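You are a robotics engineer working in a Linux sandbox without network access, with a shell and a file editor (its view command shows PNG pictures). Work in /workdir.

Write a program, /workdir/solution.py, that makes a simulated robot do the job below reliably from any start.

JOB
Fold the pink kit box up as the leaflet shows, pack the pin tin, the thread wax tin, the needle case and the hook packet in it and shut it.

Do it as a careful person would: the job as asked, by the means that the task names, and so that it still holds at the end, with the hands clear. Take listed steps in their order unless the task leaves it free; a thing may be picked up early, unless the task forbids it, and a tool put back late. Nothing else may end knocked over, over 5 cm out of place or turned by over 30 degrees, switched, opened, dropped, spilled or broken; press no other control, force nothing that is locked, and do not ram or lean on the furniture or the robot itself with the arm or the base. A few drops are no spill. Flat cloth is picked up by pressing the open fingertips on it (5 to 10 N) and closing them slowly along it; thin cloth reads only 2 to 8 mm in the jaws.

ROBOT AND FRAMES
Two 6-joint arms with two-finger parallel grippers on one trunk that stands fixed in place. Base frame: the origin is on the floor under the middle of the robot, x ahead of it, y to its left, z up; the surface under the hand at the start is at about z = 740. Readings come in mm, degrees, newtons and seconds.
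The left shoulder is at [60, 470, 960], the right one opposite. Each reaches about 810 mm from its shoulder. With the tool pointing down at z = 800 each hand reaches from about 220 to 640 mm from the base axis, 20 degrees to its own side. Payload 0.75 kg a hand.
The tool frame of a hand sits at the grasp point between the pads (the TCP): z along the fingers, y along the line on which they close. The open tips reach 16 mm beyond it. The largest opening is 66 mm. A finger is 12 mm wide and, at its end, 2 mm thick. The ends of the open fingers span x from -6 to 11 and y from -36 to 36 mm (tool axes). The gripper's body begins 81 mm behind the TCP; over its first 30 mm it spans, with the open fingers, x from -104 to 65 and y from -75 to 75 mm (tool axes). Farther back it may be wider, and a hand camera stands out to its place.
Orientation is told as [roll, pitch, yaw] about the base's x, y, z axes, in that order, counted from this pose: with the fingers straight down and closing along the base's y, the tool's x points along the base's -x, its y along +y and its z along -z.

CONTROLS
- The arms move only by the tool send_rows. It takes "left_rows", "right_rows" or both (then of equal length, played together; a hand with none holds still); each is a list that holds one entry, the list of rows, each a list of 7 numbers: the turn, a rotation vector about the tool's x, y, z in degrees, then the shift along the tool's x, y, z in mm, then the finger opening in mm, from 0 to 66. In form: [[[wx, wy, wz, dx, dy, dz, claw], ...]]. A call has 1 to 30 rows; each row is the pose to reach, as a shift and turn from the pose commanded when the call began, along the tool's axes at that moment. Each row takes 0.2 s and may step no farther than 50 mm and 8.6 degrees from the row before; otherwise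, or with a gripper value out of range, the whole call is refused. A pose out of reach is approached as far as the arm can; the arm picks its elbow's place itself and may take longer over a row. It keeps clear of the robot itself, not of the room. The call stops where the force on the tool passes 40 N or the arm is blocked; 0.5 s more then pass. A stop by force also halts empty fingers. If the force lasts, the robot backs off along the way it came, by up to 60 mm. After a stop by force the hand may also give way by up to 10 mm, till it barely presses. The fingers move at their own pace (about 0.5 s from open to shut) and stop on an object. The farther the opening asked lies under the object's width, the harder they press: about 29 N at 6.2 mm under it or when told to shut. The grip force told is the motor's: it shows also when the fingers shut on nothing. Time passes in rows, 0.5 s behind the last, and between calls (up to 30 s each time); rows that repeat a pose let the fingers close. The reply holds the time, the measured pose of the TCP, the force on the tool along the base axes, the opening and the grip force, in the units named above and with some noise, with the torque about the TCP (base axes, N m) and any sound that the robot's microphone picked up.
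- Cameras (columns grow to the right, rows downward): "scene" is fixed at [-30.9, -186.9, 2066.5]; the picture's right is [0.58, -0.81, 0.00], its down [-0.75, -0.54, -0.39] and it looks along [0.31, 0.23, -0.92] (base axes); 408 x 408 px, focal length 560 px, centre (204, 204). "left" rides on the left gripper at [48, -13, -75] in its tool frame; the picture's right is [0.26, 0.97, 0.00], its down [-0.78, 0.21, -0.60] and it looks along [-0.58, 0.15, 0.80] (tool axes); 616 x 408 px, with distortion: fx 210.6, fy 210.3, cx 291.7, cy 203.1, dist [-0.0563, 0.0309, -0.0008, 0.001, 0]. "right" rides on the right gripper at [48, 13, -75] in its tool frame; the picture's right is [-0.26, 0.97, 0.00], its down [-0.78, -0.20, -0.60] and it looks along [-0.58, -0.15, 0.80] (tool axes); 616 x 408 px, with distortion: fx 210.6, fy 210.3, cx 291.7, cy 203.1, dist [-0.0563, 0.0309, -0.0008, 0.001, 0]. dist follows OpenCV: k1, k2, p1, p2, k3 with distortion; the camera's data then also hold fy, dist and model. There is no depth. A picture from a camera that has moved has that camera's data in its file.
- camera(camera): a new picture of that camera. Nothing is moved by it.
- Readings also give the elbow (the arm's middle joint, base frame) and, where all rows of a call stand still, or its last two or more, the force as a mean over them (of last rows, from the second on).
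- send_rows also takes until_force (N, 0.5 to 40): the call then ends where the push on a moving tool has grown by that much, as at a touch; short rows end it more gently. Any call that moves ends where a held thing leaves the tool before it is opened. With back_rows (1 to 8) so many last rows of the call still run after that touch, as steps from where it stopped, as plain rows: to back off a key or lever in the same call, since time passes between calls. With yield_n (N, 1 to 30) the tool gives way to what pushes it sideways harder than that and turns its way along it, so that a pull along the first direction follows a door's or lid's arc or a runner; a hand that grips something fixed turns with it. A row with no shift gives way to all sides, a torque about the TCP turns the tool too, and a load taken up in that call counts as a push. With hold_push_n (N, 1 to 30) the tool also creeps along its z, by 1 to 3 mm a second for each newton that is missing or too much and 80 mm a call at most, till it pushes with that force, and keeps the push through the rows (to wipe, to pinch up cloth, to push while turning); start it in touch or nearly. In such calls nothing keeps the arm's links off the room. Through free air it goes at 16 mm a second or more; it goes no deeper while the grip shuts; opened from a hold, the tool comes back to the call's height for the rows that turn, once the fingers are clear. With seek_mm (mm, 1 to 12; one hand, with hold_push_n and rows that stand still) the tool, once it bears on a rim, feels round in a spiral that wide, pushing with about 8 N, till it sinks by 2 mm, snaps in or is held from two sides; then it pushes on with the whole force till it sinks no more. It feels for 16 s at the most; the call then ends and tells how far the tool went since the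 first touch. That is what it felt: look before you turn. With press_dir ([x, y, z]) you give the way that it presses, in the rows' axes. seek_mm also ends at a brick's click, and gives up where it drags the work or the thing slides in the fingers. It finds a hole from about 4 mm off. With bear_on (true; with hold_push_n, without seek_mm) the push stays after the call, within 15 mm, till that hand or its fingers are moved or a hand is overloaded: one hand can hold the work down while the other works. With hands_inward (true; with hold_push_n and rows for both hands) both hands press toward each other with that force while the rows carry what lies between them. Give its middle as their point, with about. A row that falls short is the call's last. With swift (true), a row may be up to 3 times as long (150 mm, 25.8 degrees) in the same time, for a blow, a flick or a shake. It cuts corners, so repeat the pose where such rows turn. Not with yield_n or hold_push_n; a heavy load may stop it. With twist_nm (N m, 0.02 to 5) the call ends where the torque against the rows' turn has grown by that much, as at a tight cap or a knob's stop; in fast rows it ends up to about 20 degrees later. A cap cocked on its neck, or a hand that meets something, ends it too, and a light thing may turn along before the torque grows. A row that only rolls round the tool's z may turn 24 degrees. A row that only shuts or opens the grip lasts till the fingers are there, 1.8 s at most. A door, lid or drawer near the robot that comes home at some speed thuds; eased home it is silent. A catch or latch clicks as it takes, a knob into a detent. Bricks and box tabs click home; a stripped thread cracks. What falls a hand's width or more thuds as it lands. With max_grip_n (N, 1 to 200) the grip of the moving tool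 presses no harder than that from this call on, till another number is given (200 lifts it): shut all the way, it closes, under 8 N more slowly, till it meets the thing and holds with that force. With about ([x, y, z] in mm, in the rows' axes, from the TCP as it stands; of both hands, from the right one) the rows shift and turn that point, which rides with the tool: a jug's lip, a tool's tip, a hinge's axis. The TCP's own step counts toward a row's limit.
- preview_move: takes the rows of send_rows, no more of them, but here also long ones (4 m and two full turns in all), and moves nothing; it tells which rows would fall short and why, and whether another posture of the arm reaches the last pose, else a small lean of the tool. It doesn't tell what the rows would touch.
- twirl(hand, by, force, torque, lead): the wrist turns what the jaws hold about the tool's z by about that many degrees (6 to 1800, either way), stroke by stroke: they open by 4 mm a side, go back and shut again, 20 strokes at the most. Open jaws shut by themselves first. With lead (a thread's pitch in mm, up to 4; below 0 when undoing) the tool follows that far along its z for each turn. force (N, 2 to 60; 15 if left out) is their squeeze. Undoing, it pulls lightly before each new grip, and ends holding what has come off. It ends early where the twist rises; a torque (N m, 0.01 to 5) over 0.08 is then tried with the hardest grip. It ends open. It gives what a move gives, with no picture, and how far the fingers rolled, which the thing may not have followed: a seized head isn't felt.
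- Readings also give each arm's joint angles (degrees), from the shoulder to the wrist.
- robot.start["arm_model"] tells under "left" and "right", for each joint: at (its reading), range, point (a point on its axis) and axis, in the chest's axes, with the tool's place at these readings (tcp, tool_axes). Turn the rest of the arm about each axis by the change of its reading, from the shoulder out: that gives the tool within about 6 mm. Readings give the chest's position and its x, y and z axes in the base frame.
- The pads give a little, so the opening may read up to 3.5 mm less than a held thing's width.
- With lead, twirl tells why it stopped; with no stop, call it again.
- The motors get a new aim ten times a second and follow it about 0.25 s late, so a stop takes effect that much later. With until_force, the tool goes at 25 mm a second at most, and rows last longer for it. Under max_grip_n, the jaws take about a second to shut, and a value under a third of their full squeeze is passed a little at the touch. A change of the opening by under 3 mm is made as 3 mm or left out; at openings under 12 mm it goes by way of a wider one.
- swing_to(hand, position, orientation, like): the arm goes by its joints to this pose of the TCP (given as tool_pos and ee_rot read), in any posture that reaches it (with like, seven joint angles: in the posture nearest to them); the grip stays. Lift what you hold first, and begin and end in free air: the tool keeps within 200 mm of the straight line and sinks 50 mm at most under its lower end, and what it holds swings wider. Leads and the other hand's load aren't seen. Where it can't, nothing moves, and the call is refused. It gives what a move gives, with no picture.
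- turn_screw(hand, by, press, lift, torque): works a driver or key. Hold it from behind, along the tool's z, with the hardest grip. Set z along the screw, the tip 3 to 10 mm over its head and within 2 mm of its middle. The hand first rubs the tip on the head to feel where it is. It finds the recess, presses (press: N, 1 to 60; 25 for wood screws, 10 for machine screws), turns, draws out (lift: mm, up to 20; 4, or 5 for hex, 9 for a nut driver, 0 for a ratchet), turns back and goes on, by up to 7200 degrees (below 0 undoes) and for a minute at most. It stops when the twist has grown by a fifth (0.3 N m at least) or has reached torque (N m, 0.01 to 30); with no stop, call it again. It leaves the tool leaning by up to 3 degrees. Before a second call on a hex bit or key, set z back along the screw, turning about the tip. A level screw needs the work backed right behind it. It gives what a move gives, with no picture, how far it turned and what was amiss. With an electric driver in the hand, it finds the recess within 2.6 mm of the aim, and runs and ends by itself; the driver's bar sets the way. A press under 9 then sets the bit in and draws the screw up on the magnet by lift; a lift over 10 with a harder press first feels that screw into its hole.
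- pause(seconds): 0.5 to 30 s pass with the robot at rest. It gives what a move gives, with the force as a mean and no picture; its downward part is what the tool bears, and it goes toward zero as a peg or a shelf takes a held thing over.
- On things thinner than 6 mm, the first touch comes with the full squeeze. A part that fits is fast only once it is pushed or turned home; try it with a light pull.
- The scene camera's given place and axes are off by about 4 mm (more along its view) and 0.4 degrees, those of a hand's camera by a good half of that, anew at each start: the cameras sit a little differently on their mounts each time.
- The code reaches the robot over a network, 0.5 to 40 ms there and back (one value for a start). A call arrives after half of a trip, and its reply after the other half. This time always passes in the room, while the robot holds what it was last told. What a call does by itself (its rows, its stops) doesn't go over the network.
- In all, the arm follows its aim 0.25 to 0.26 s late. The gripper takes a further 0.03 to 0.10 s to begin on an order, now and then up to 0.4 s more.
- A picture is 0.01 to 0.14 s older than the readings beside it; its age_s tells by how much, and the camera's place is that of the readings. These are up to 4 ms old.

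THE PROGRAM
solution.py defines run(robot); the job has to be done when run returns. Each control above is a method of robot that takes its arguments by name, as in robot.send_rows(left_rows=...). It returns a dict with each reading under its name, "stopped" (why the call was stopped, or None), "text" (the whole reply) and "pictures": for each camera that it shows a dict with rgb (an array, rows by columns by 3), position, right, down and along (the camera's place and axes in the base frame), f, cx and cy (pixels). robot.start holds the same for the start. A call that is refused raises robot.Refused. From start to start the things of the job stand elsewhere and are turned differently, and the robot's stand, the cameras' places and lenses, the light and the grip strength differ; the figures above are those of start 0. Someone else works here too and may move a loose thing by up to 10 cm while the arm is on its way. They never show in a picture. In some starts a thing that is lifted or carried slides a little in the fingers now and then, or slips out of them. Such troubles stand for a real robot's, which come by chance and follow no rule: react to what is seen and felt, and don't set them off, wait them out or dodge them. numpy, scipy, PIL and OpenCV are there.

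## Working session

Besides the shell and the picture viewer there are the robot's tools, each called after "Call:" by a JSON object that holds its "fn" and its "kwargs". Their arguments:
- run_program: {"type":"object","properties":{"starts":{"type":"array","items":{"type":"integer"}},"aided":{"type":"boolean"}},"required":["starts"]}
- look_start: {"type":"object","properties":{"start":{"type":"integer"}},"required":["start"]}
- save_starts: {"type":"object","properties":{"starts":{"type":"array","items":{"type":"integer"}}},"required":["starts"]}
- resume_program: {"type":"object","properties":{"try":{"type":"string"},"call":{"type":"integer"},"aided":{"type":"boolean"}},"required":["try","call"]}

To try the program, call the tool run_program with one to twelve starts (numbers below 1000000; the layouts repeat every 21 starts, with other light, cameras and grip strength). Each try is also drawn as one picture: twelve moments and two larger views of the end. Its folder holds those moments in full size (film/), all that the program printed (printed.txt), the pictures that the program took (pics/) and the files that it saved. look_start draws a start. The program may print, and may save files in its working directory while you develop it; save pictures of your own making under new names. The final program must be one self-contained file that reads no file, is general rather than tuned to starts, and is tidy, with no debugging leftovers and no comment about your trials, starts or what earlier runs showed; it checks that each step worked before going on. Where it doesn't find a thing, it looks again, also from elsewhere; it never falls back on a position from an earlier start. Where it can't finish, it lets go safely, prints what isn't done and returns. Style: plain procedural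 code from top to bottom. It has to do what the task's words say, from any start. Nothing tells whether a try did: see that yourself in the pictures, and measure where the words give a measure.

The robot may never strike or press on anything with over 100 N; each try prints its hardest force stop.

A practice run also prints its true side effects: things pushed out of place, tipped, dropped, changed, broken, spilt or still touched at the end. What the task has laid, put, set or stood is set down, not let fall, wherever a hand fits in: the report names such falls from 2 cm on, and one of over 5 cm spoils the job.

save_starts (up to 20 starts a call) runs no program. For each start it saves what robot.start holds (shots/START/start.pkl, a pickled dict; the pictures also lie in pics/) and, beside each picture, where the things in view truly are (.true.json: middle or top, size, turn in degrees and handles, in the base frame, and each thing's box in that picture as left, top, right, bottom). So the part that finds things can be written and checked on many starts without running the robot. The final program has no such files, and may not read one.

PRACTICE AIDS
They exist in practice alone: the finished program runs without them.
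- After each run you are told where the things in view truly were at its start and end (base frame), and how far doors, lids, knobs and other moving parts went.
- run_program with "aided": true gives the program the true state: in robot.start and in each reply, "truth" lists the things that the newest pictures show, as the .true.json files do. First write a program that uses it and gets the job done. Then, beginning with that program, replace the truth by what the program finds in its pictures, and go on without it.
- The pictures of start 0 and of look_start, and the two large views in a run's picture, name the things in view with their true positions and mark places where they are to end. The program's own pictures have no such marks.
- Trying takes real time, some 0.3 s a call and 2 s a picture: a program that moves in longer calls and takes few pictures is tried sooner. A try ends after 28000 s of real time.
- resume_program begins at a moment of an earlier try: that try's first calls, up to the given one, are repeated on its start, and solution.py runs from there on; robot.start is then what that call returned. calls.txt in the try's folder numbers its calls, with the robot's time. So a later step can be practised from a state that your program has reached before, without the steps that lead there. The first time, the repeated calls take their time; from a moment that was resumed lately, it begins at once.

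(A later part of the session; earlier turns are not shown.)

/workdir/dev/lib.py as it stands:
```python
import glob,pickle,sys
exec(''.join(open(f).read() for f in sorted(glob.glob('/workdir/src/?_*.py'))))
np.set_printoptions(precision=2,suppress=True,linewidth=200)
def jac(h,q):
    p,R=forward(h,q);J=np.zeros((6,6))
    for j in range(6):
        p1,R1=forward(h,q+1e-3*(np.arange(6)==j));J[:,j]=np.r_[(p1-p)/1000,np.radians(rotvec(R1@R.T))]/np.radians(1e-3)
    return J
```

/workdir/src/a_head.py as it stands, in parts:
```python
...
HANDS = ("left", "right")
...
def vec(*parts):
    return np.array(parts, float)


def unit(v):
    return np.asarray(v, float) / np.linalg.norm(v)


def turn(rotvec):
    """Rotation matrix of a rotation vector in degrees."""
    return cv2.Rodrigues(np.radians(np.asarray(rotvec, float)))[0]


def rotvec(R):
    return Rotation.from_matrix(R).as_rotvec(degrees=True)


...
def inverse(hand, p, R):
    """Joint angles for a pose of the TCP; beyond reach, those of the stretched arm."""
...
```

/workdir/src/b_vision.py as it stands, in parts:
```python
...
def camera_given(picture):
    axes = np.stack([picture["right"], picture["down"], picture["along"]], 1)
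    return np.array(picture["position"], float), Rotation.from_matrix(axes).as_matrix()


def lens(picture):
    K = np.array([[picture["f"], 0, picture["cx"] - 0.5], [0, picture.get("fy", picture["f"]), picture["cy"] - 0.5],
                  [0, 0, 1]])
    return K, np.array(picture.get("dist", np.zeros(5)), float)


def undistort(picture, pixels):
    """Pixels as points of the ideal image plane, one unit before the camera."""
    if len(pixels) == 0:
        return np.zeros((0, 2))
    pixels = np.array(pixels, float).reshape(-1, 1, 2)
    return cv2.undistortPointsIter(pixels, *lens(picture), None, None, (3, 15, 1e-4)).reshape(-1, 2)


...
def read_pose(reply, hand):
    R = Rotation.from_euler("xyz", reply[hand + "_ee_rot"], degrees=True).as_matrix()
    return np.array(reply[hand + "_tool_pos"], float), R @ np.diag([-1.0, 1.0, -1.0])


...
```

```bash
cd /workdir; cat > dev/stiff.py <<'E'
exec(open('/workdir/dev/lib.py').read())
rows=[]
for f in sys.argv[1:]:
  for h,cmd,rd,F,M,ja in pickle.load(open(f,'rb')):
    qc,q=inverse(h,*cmd),inverse(h,*rd)
    if abs(qc-q).max()<1e-6: continue
    rows.append((jac(h,q),np.radians(qc-q),np.array(F),np.array(M)))
print(len(rows))
def fit(name,Afun,idx):
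    A=np.vstack([Afun(J)[idx]*e for J,e,F,M in rows]);y=np.concatenate([-np.r_[F,M][idx] for J,e,F,M in rows])
    k=np.linalg.lstsq(A,y,rcond=None)[0];print(name,k,'rms',(A@k-y).std().round(2),'of',y.std().round(2))
fit('full',lambda J:np.linalg.inv(J.T),[0,1,2])
fit('fullM',lambda J:np.linalg.inv(J.T),[3,4,5])
fit('pos',lambda J:np.linalg.pinv(J[:3].T),[0,1,2])
for lam in (.01,.03,.05,.1):
  fit(f'damp{lam}',lambda J:np.linalg.solve(J@J.T+lam**2*np.eye(6),J),[0,1,2])
for w in (.003,.01,.03,.1,.3):
  fit(f'mreg{w}',lambda J:np.linalg.solve(J@J.T+np.diag([0,0,0,w,w,w]),J),[0,1,2])
for j in range(6):
  e=np.array([np.degrees(r[1][j]) for r in rows]);t=np.array([-(r[0].T@np.r_[r[2],r[3]])[j] for r in rows]);print(j,np.polyfit(e,t,1)*[57.3,1],np.corrcoef(e,t)[0,1].round(2))
E
python3 dev/stiff.py runs/01[156]_start9/log.pkl
```

```text
58
full [149.89 151.07 193.99 -19.79  -0.02   8.03] rms 3.6 of 8.49
fullM [-29.13  -9.98  -0.58  -1.2   12.13   0.58] rms 0.17 of 0.23
pos [166.73 178.08 291.65  16.29 100.19   0.  ] rms 3.33 of 8.49
damp0.01 [150.13 151.43 194.71 -19.85   0.12   7.97] rms 3.6 of 8.49
damp0.03 [152.01 154.3  200.43 -20.33   1.2    7.5 ] rms 3.58 of 8.49
damp0.05 [155.72 159.78 211.67 -21.18   3.41   6.53] rms 3.54 of 8.49
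damp0.1 [172.26 182.76 261.78 -24.3   13.9    1.89] rms 3.42 of 8.49
mreg0.003 [150.59 151.44 195.15 -21.14  -0.05   8.15] rms 3.59 of 8.49
mreg0.01 [152.13 152.26 197.79 -24.22  -0.05   8.27] rms 3.58 of 8.49
mreg0.03 [156.12 154.38 204.78 -32.48   0.42   7.64] rms 3.53 of 8.49
mreg0.1 [166.71 160.09 224.74 -56.33   6.69  -2.87] rms 3.41 of 8.49
mreg0.3 [181.02 169.25 256.73 -84.24  48.05 -53.87] rms 3.27 of 8.49
0 [145.66   0.24] 0.94
1 [176.21   0.81] 0.92
2 [352.76   0.03] 0.94
3 [23.47  0.23] 0.44
4 [78.27  0.16] 0.47
5 [0.82 0.01] 0.09
```

```bash
cd /workdir; cat > /tmp/t.py <<'E'
exec(open('/workdir/dev/lib.py').read())
tiles=[]
for h in HANDS:
  for n in range(20):
    s=pickle.load(open(f'shots/{n}/start.pkl','rb'));pic=s['pictures'][h]
    p,R=read_pose(s,h);o,C=camera_given(pic);m=(o-p)@R;M=R.T@C
    if n<4:print(h,n,m,rotvec(M),pic['f'],pic['cx'],pic['cy'],pic['dist'],s[h+'_gripper_width'])
    if n<6:
      im=pic['rgb'][...,::-1].copy();im=(255*(im/255.)**.6).astype(np.uint8);S=3
      im=cv2.resize(im,None,fx=S,fy=S,interpolation=cv2.INTER_CUBIC)
      X=np.array([(x,y,16) for x in(-6,0,6) for y in(-35,-33,33,35)],float)
      uv=cv2.projectPoints((X-m)@M,np.zeros(3),np.zeros(3),*lens(pic))[0].reshape(-1,2)
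      for u,v in uv: cv2.circle(im,(int((u+.5)*S),int((v+.5)*S)),2,(0,255,255),-1)
      tiles.append(im[110*S:220*S,205*S:395*S])
cv2.imwrite('view/a.png',np.vstack([np.hstack(tiles[i:i+3]) for i in range(0,12,3)]))
E
python3 /tmp/t.py
```

```text
left 0 [ 47.43 -12.79 -74.16] [-31.26 -24.04  72.42] 210.6 291.7 203.1 [-0.06  0.03 -0.    0.    0.  ] 66.0
left 1 [ 47.53 -12.62 -74.63] [-31.22 -24.04  72.46] 210.6 291.7 203.1 [-0.06  0.03 -0.    0.    0.  ] 66.0
left 2 [ 47.6  -13.02 -74.32] [-31.12 -23.94  72.43] 210.6 291.7 203.1 [-0.06  0.03 -0.    0.    0.  ] 66.0
left 3 [ 47.76 -12.79 -74.37] [-31.11 -24.05  72.39] 210.6 291.7 203.1 [-0.06  0.03 -0.    0.    0.  ] 66.0
right 0 [ 48.79  12.45 -75.33] [-25.84 -33.42 100.74] 210.6 291.7 203.1 [-0.06  0.03 -0.    0.    0.  ] 66.0
right 1 [ 48.2   13.56 -75.34] [-25.67 -33.44 100.8 ] 210.6 291.7 203.1 [-0.06  0.03 -0.    0.    0.  ] 66.0
right 2 [ 47.96  13.86 -75.54] [-25.68 -33.32 100.78] 210.6 291.7 203.1 [-0.06  0.03 -0.    0.    0.  ] 66.0
right 3 [ 47.93  14.03 -75.39] [-25.7  -33.4  100.82] 210.6 291.7 203.1 [-0.06  0.03 -0.    0.    0.  ] 66.0
```

View /workdir/view/a.png

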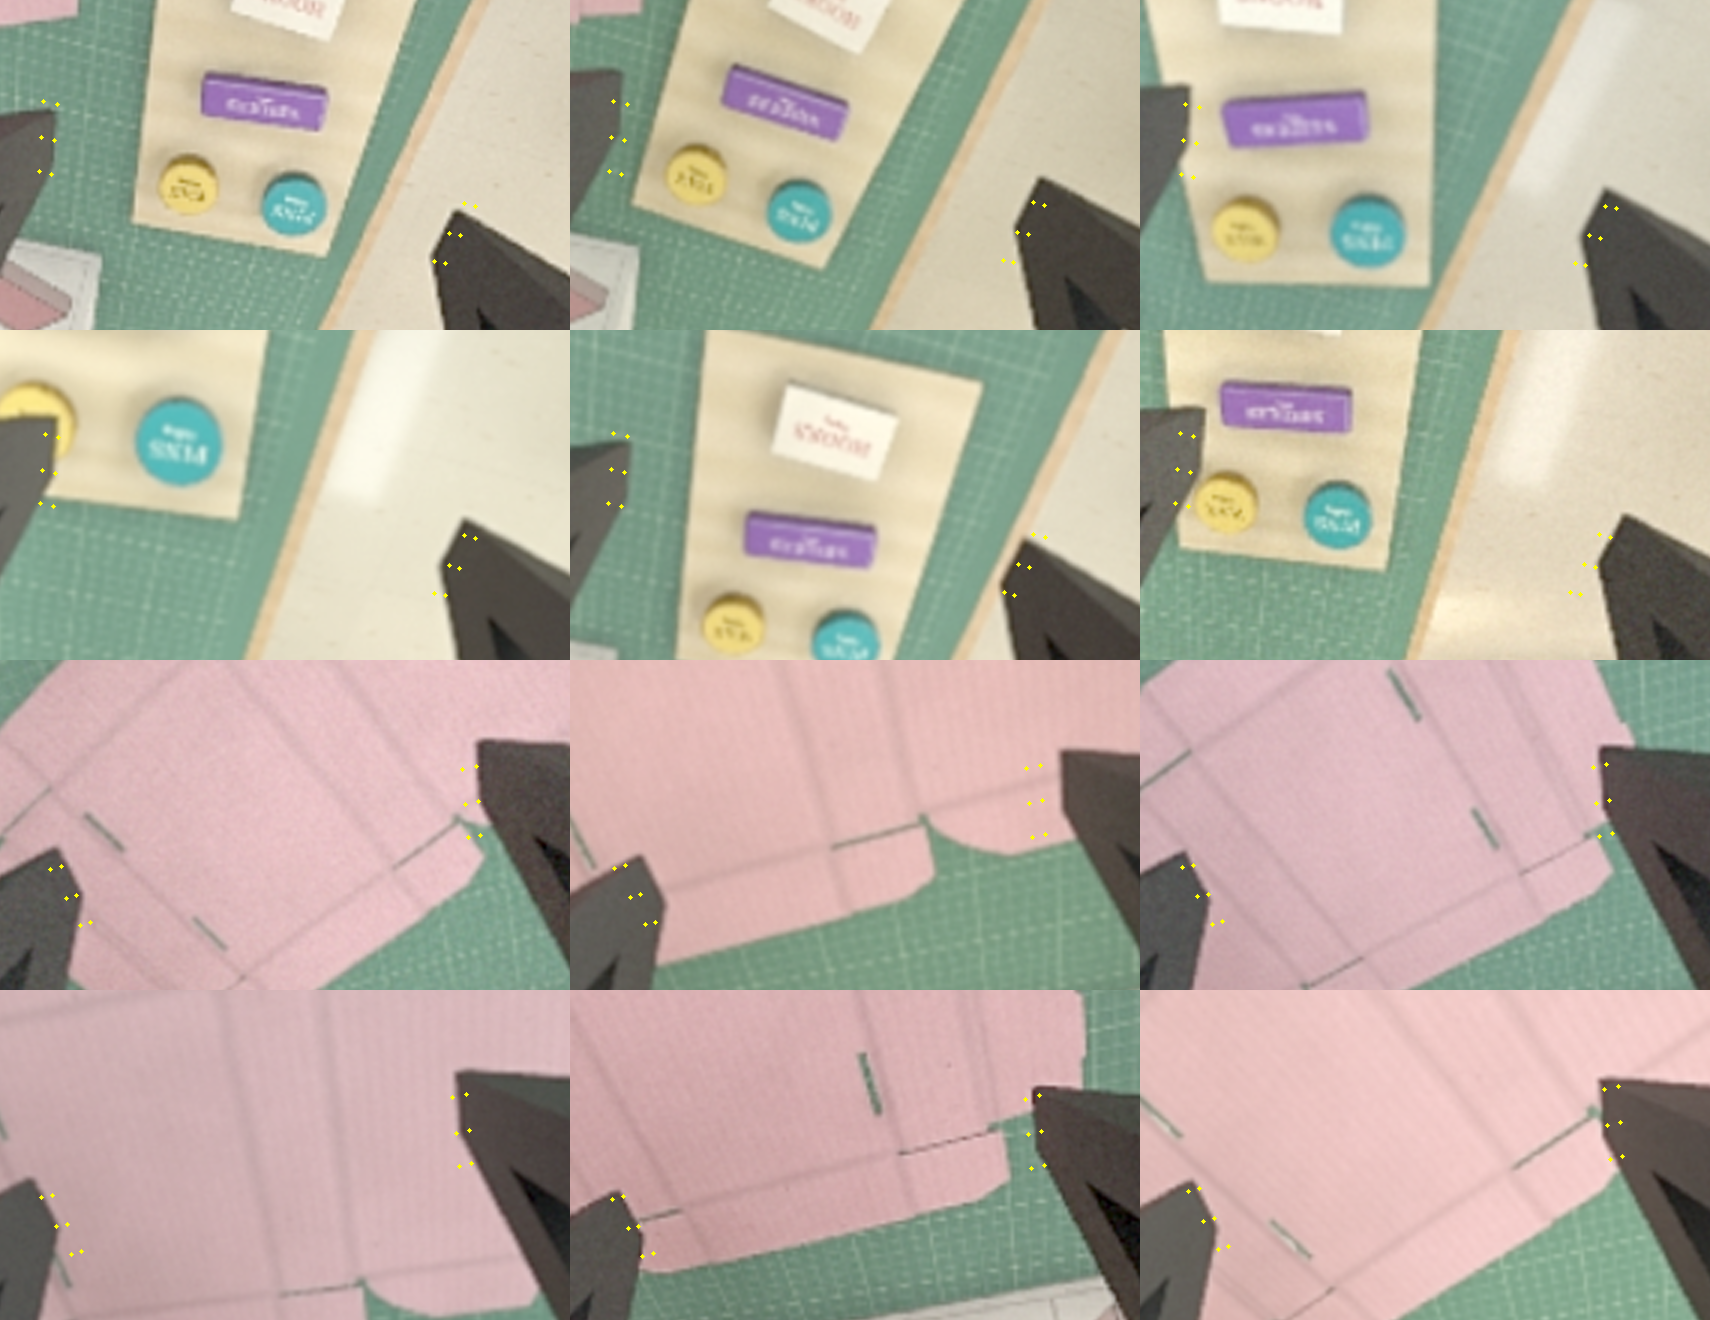

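```bash
cd /workdir; cat > /tmp/t.py <<'E'
exec(open('/workdir/dev/lib.py').read())
from scipy.optimize import least_squares
V=[]
def edges(pic):
    image=cv2.GaussianBlur(pic['rgb'].astype(np.float32),(0,0),.9);g=image.sum(2)/3
    gx, gy = (cv2.Sobel(g, cv2.CV_32F, *d) / 8 for d in ((1, 0), (0, 1)));st=np.hypot(gx,gy)
    r,c=(i+4 for i in np.nonzero(st[4:-4,4:-4]>6));px=np.c_[c,r].astype(float);pk=st[r,c];n=np.c_[gx[r,c],gy[r,c]]/pk[:,None]
    b=lambda L,s,o=0:map_coordinates(L,(px+s*n).T[::-1],order=o,mode='nearest')
    be,af=b(st,-1,1),b(st,1,1);dark=(image.max(2)<75)&(np.ptp(image,axis=2)<16)
    keep=(pk>be)&(pk>=af)&b(dark,-2.5)&~b(dark,3.5)
    sh=.5*(be-af)/np.minimum(be-2*pk+af,-1e-6)
    return undistort(pic,(px+sh[:,None]*n)[keep])*210.6,n[keep]
for h in HANDS:
  M0=[];P=[]
  for n in range(20):
    s=pickle.load(open(f'shots/{n}/start.pkl','rb'));pic=s['pictures'][h]
    p,R=read_pose(s,h);o,C=camera_given(pic);M0.append(np.r_[(o-p)@R,rotvec(R.T@C)]);P.append(pic)
  M0=np.array(M0);print(h,M0.mean(0),M0.std(0))
  V+=[(h,M0.mean(0),edges(pic),pic) for pic in P]
def segs(k):
    a,b,c,d,e,f,t=k
    return [(s,[np.array(q)*[1,s,1] for q in ((b-22*e,33+22*f,-6),(b,33,16),(a,33,16),(a,33+t,16),(a+22*c,33+t+22*d,-6))]) for s in(-1,1)]
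def lines(k,m,dx):
    L=[]
    for s,Q in segs(k):
        Y=(np.array(Q)-m[:3]-dx)@turn(m[3:]);U=Y[:,:2]/Y[:,2:]*210.6
        for i in(0,1,3):
            a,b=U[i],U[i+1];t=unit(b-a);L.append((a,t,np.array([-t[1],t[0]])*-s,np.linalg.norm(b-a)))
    return L
def match(k,v,dx,tol):
    E,N=v[2];out=[]
    for a,t,n,l in lines(k,v[1],dx):
        u=(E-a)@t;out.append(np.nonzero((u>2)&(u<l-2)&(abs((E-a)@n)<tol)&(N@n>.9))[0])
    return out
def res(k,v,dx,ms): return np.concatenate([(v[2][0][i]-a)@n for (a,t,n,l),i in zip(lines(k,v[1],dx),ms)])
k=vec(7.5,-2.5,.35,.42,.42,.05,2);D=np.zeros((40,3))
for tol in(12,8,5,3,2,1.5):
    MS=[match(k,v,d,tol) for v,d in zip(V,D)]
    def F(x):
        kk=x[:7];DD=x[7:].reshape(40,3)
        return np.concatenate([res(kk,v,d,ms) for v,d,ms in zip(V,DD,MS)]+[DD.ravel()/2.5*.5,(kk-vec(7.5,-2.5,.35,.42,.42,.05,2))*vec(.1,.1,30,3,30,3,1)])
    r=least_squares(F,np.r_[k,D.ravel()],loss='soft_l1',max_nfev=6);k=r.x[:7];D=r.x[7:].reshape(40,3)
    print(tol,k,r.fun.std().round(2),np.mean([[len(i) for i in ms] for ms in MS],0),D[:20].mean(0),D[20:].mean(0),D.std(0))
print(D[[9,29]])
tiles=[]
for i in(0,1,2,20,21,22):
    v=V[i];pic=v[3];im=pic['rgb'][...,::-1].copy();S=2.5;im=cv2.resize((255*(im/255.)**.6).astype(np.uint8),None,fx=S,fy=S,interpolation=cv2.INTER_CUBIC)
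    for s,Q in segs(k):
        uv=cv2.projectPoints((np.array(Q)-v[1][:3]-D[i])@turn(v[1][3:]),np.zeros(3),np.zeros(3),*lens(pic))[0].reshape(-1,2)
        cv2.polylines(im,[np.int32((uv+.5)*S)],0,(0,255,255))
    tiles.append(im[int(100*S):int(290*S),int(170*S):int(420*S)])
cv2.imwrite('view/a.png',np.vstack([np.hstack(tiles[:3]),np.hstack(tiles[3:])]))
E
time python3 /tmp/t.py
```

```text
left [ 47.6  -12.63 -74.42 -31.17 -23.99  72.46] [0.22 0.27 0.16 0.07 0.06 0.05]
right [ 47.89  12.75 -75.3  -25.7  -33.38 100.82] [0.49 0.81 0.16 0.07 0.08 0.06]
12 [ 7.53 -2.48  0.25  0.42  0.29  0.07  2.01] 3.38 [40.67 12.88 37.48 40.58 12.95 37.92] [ 0.  0. -0.] [-0.    0.01 -0.  ] [0.03 0.02 0.01]
8 [ 7.69 -2.04  0.2   0.43  0.35  0.1   2.42] 0.48 [35.77 12.95 36.05 35.62 12.93 35.4 ] [ 0.44 -0.02 -0.47] [-0.47  0.18  0.22] [1.76 1.19 1.55]
5 [ 7.48 -1.96  0.21  0.41  0.35  0.1   3.32] 0.31 [38.58 13.47 39.1  39.2  13.45 38.55] [ 0.53 -0.02 -0.78] [-0.45  0.13  0.29] [1.94 1.27 1.93]
3 [ 7.52 -1.96  0.21  0.42  0.36  0.1   3.2 ] 0.23 [38.52 12.97 38.17 39.17 13.05 37.58] [ 0.53 -0.02 -0.78] [-0.45  0.13  0.27] [1.93 1.27 1.92]
2 [ 7.52 -1.96  0.21  0.42  0.36  0.1   3.2 ] 0.23 [38.52 13.05 38.42 39.23 13.07 37.73] [ 0.53 -0.02 -0.78] [-0.45  0.13  0.28] [1.93 1.27 1.92]
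1.5 [ 7.52 -1.96  0.21  0.41  0.35  0.1   3.2 ] 0.22 [38.48 12.95 38.33 39.23 13.07 37.75] [ 0.53 -0.02 -0.77] [-0.45  0.13  0.28] [1.93 1.27 1.92]
[[ 1.37 -1.79 -3.18]
 [-0.16  0.45 -1.99]]
real	0m29.769s
user	0m34.446s
sys	0m0.465s
```

View /workdir/view/a.png

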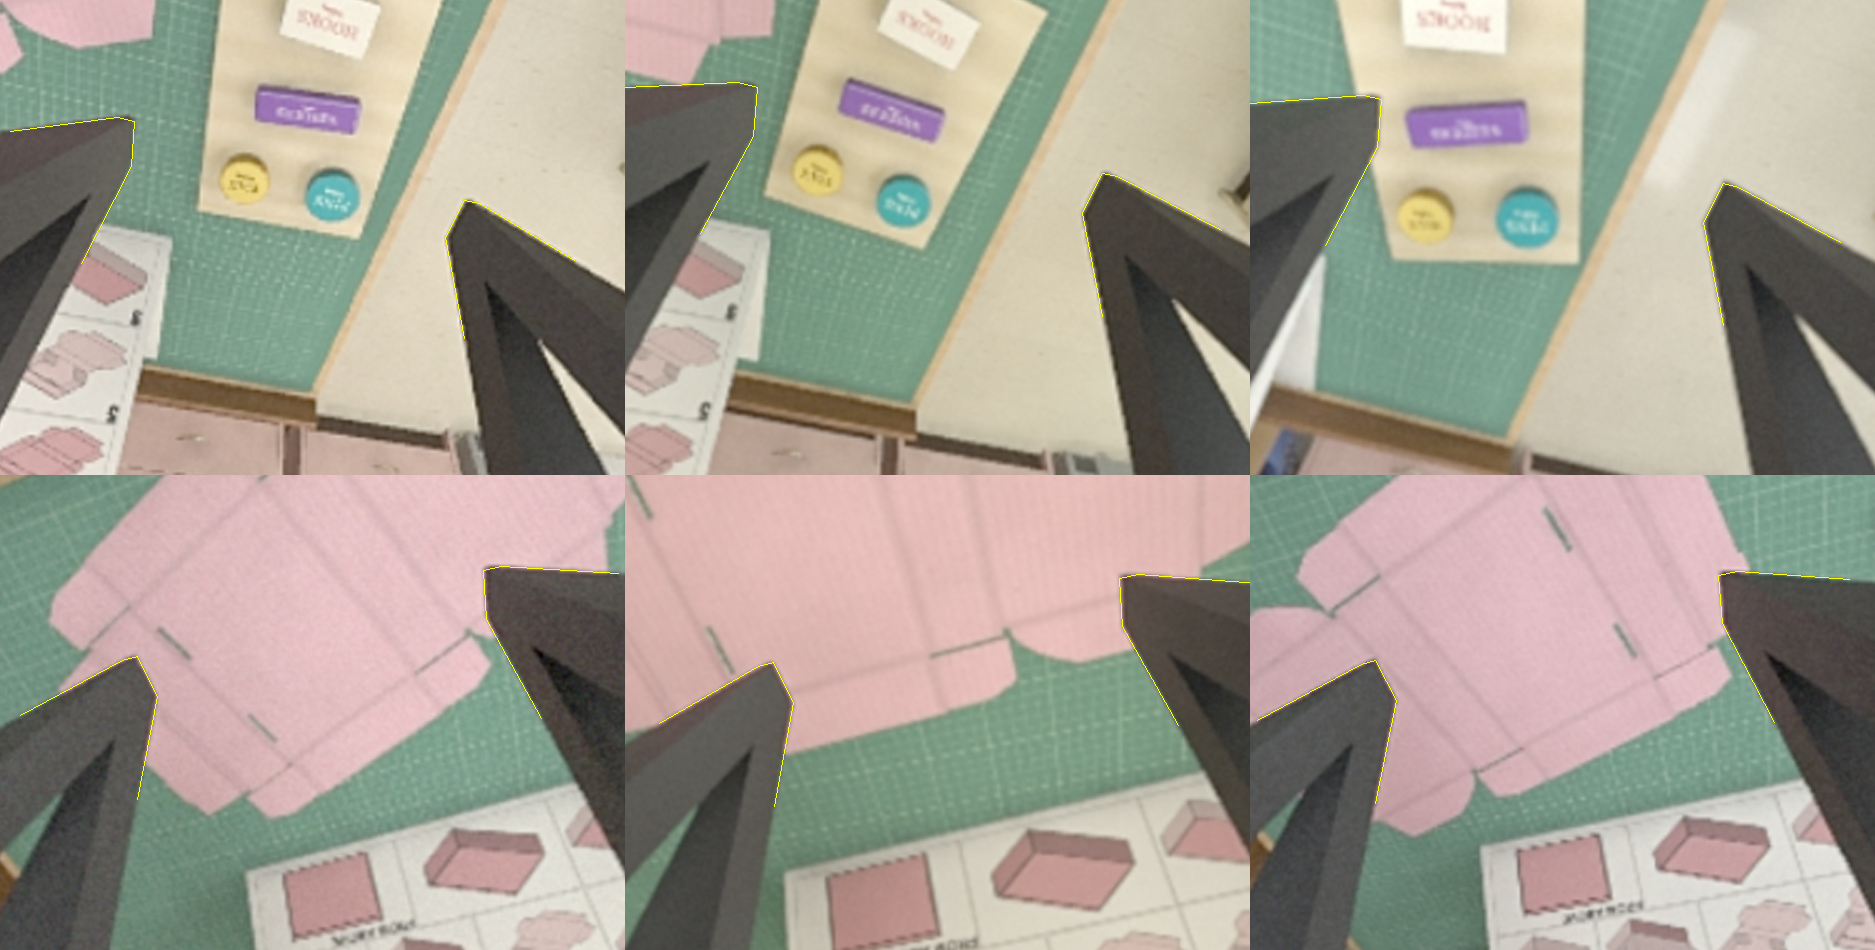

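```bash
cd /workdir; ls runs/015_start9/pics | head -20; cat > /tmp/t2.py <<'E'
src=open('/tmp/t.py').read().split('for h in HANDS:')[0];exec(src)
import json
from PIL import Image
def load(f):
    d=json.load(open(f[:-4]+'.json'));d['rgb']=np.array(Image.open(f).convert('RGB'));return d
m=vec(47.89,12.75,-75.3,-25.7,-33.38,100.82)
def lines(w,dx,e):
    L=[]
    for s in(-1,1):
        y=w/2+e;Q=[np.array(q)*[1,s,1] for q in((-1.96-22*.35,y+2.2,-6),(-1.96,y,16),(7.52,y,16),(7.52,y+3.2,16),(7.52+22*.21,y+3.2+22*.41,-6))]
        Y=(np.array(Q)-m[:3]-dx)@turn(m[3:]);U=Y[:,:2]/Y[:,2:]*210.6
        for i in(0,1,3):
            a,b=U[i],U[i+1];t=unit(b-a);L.append((a,t,np.array([-t[1],t[0]])*-s,np.linalg.norm(b-a)))
    return L
S=[(30,edges(load(f))) for f in sorted(glob.glob('runs/015_start9/pics/*right.png'))[-6:-4]]+[(66,edges(load(f))) for f in sorted(glob.glob('runs/016_start9/pics/*right.png'))[-20:-18]]
x=vec(0,0,-2,0)
for tol in(8,5,3,2,1.5):
    MS=[[np.nonzero(((E-a)@t>2)&((E-a)@t<l-2)&(abs((E-a)@n)<tol)&(N@n>.9))[0] for a,t,n,l in lines(w,x[:3],x[3])] for w,(E,N) in S]
    r=least_squares(lambda x:np.concatenate([(E[i]-a)@n for (w,(E,N)),ms in zip(S,MS) for (a,t,n,l),i in zip(lines(w,x[:3],x[3]),ms)]),x,loss='soft_l1');x=r.x;print(x,r.fun.std(),[[len(i) for i in ms] for ms in MS])
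E
python3 /tmp/t2.py
```

```text
034_scene.json
034_scene.png
043_right.json
043_right.png
045_right.json
045_right.png
050_right.json
050_right.png
052_right.json
052_right.png
055_right.json
055_right.png
057_right.json
057_right.png
058_scene.json
058_scene.png
[-0.03  0.51 -2.29  0.01] 0.7105431217612902 [[36, 15, 40, 39, 14, 26], [32, 15, 39, 53, 12, 24], [0, 16, 25, 32, 3, 7], [38, 15, 45, 41, 12, 12]]
[-0.05  0.5  -2.25  0.  ] 0.5920535386948684 [[36, 14, 40, 40, 14, 24], [32, 14, 39, 54, 12, 23], [0, 16, 26, 30, 3, 7], [38, 15, 46, 41, 12, 11]]
[-0.1   0.48 -2.12 -0.03] 0.39354463371885623 [[36, 14, 40, 40, 14, 24], [32, 14, 39, 50, 12, 23], [0, 16, 26, 25, 3, 7], [38, 15, 46, 41, 12, 11]]
[-0.16  0.47 -2.   -0.06] 0.20342986614375055 [[36, 14, 40, 40, 14, 24], [32, 14, 39, 43, 12, 23], [0, 16, 26, 23, 3, 7], [38, 15, 46, 41, 12, 12]]
[-0.17  0.46 -1.97 -0.06] 0.17412883679525665 [[36, 14, 40, 40, 14, 24], [32, 14, 39, 43, 12, 23], [0, 16, 27, 21, 3, 7], [39, 15, 47, 41, 12, 12]]
```

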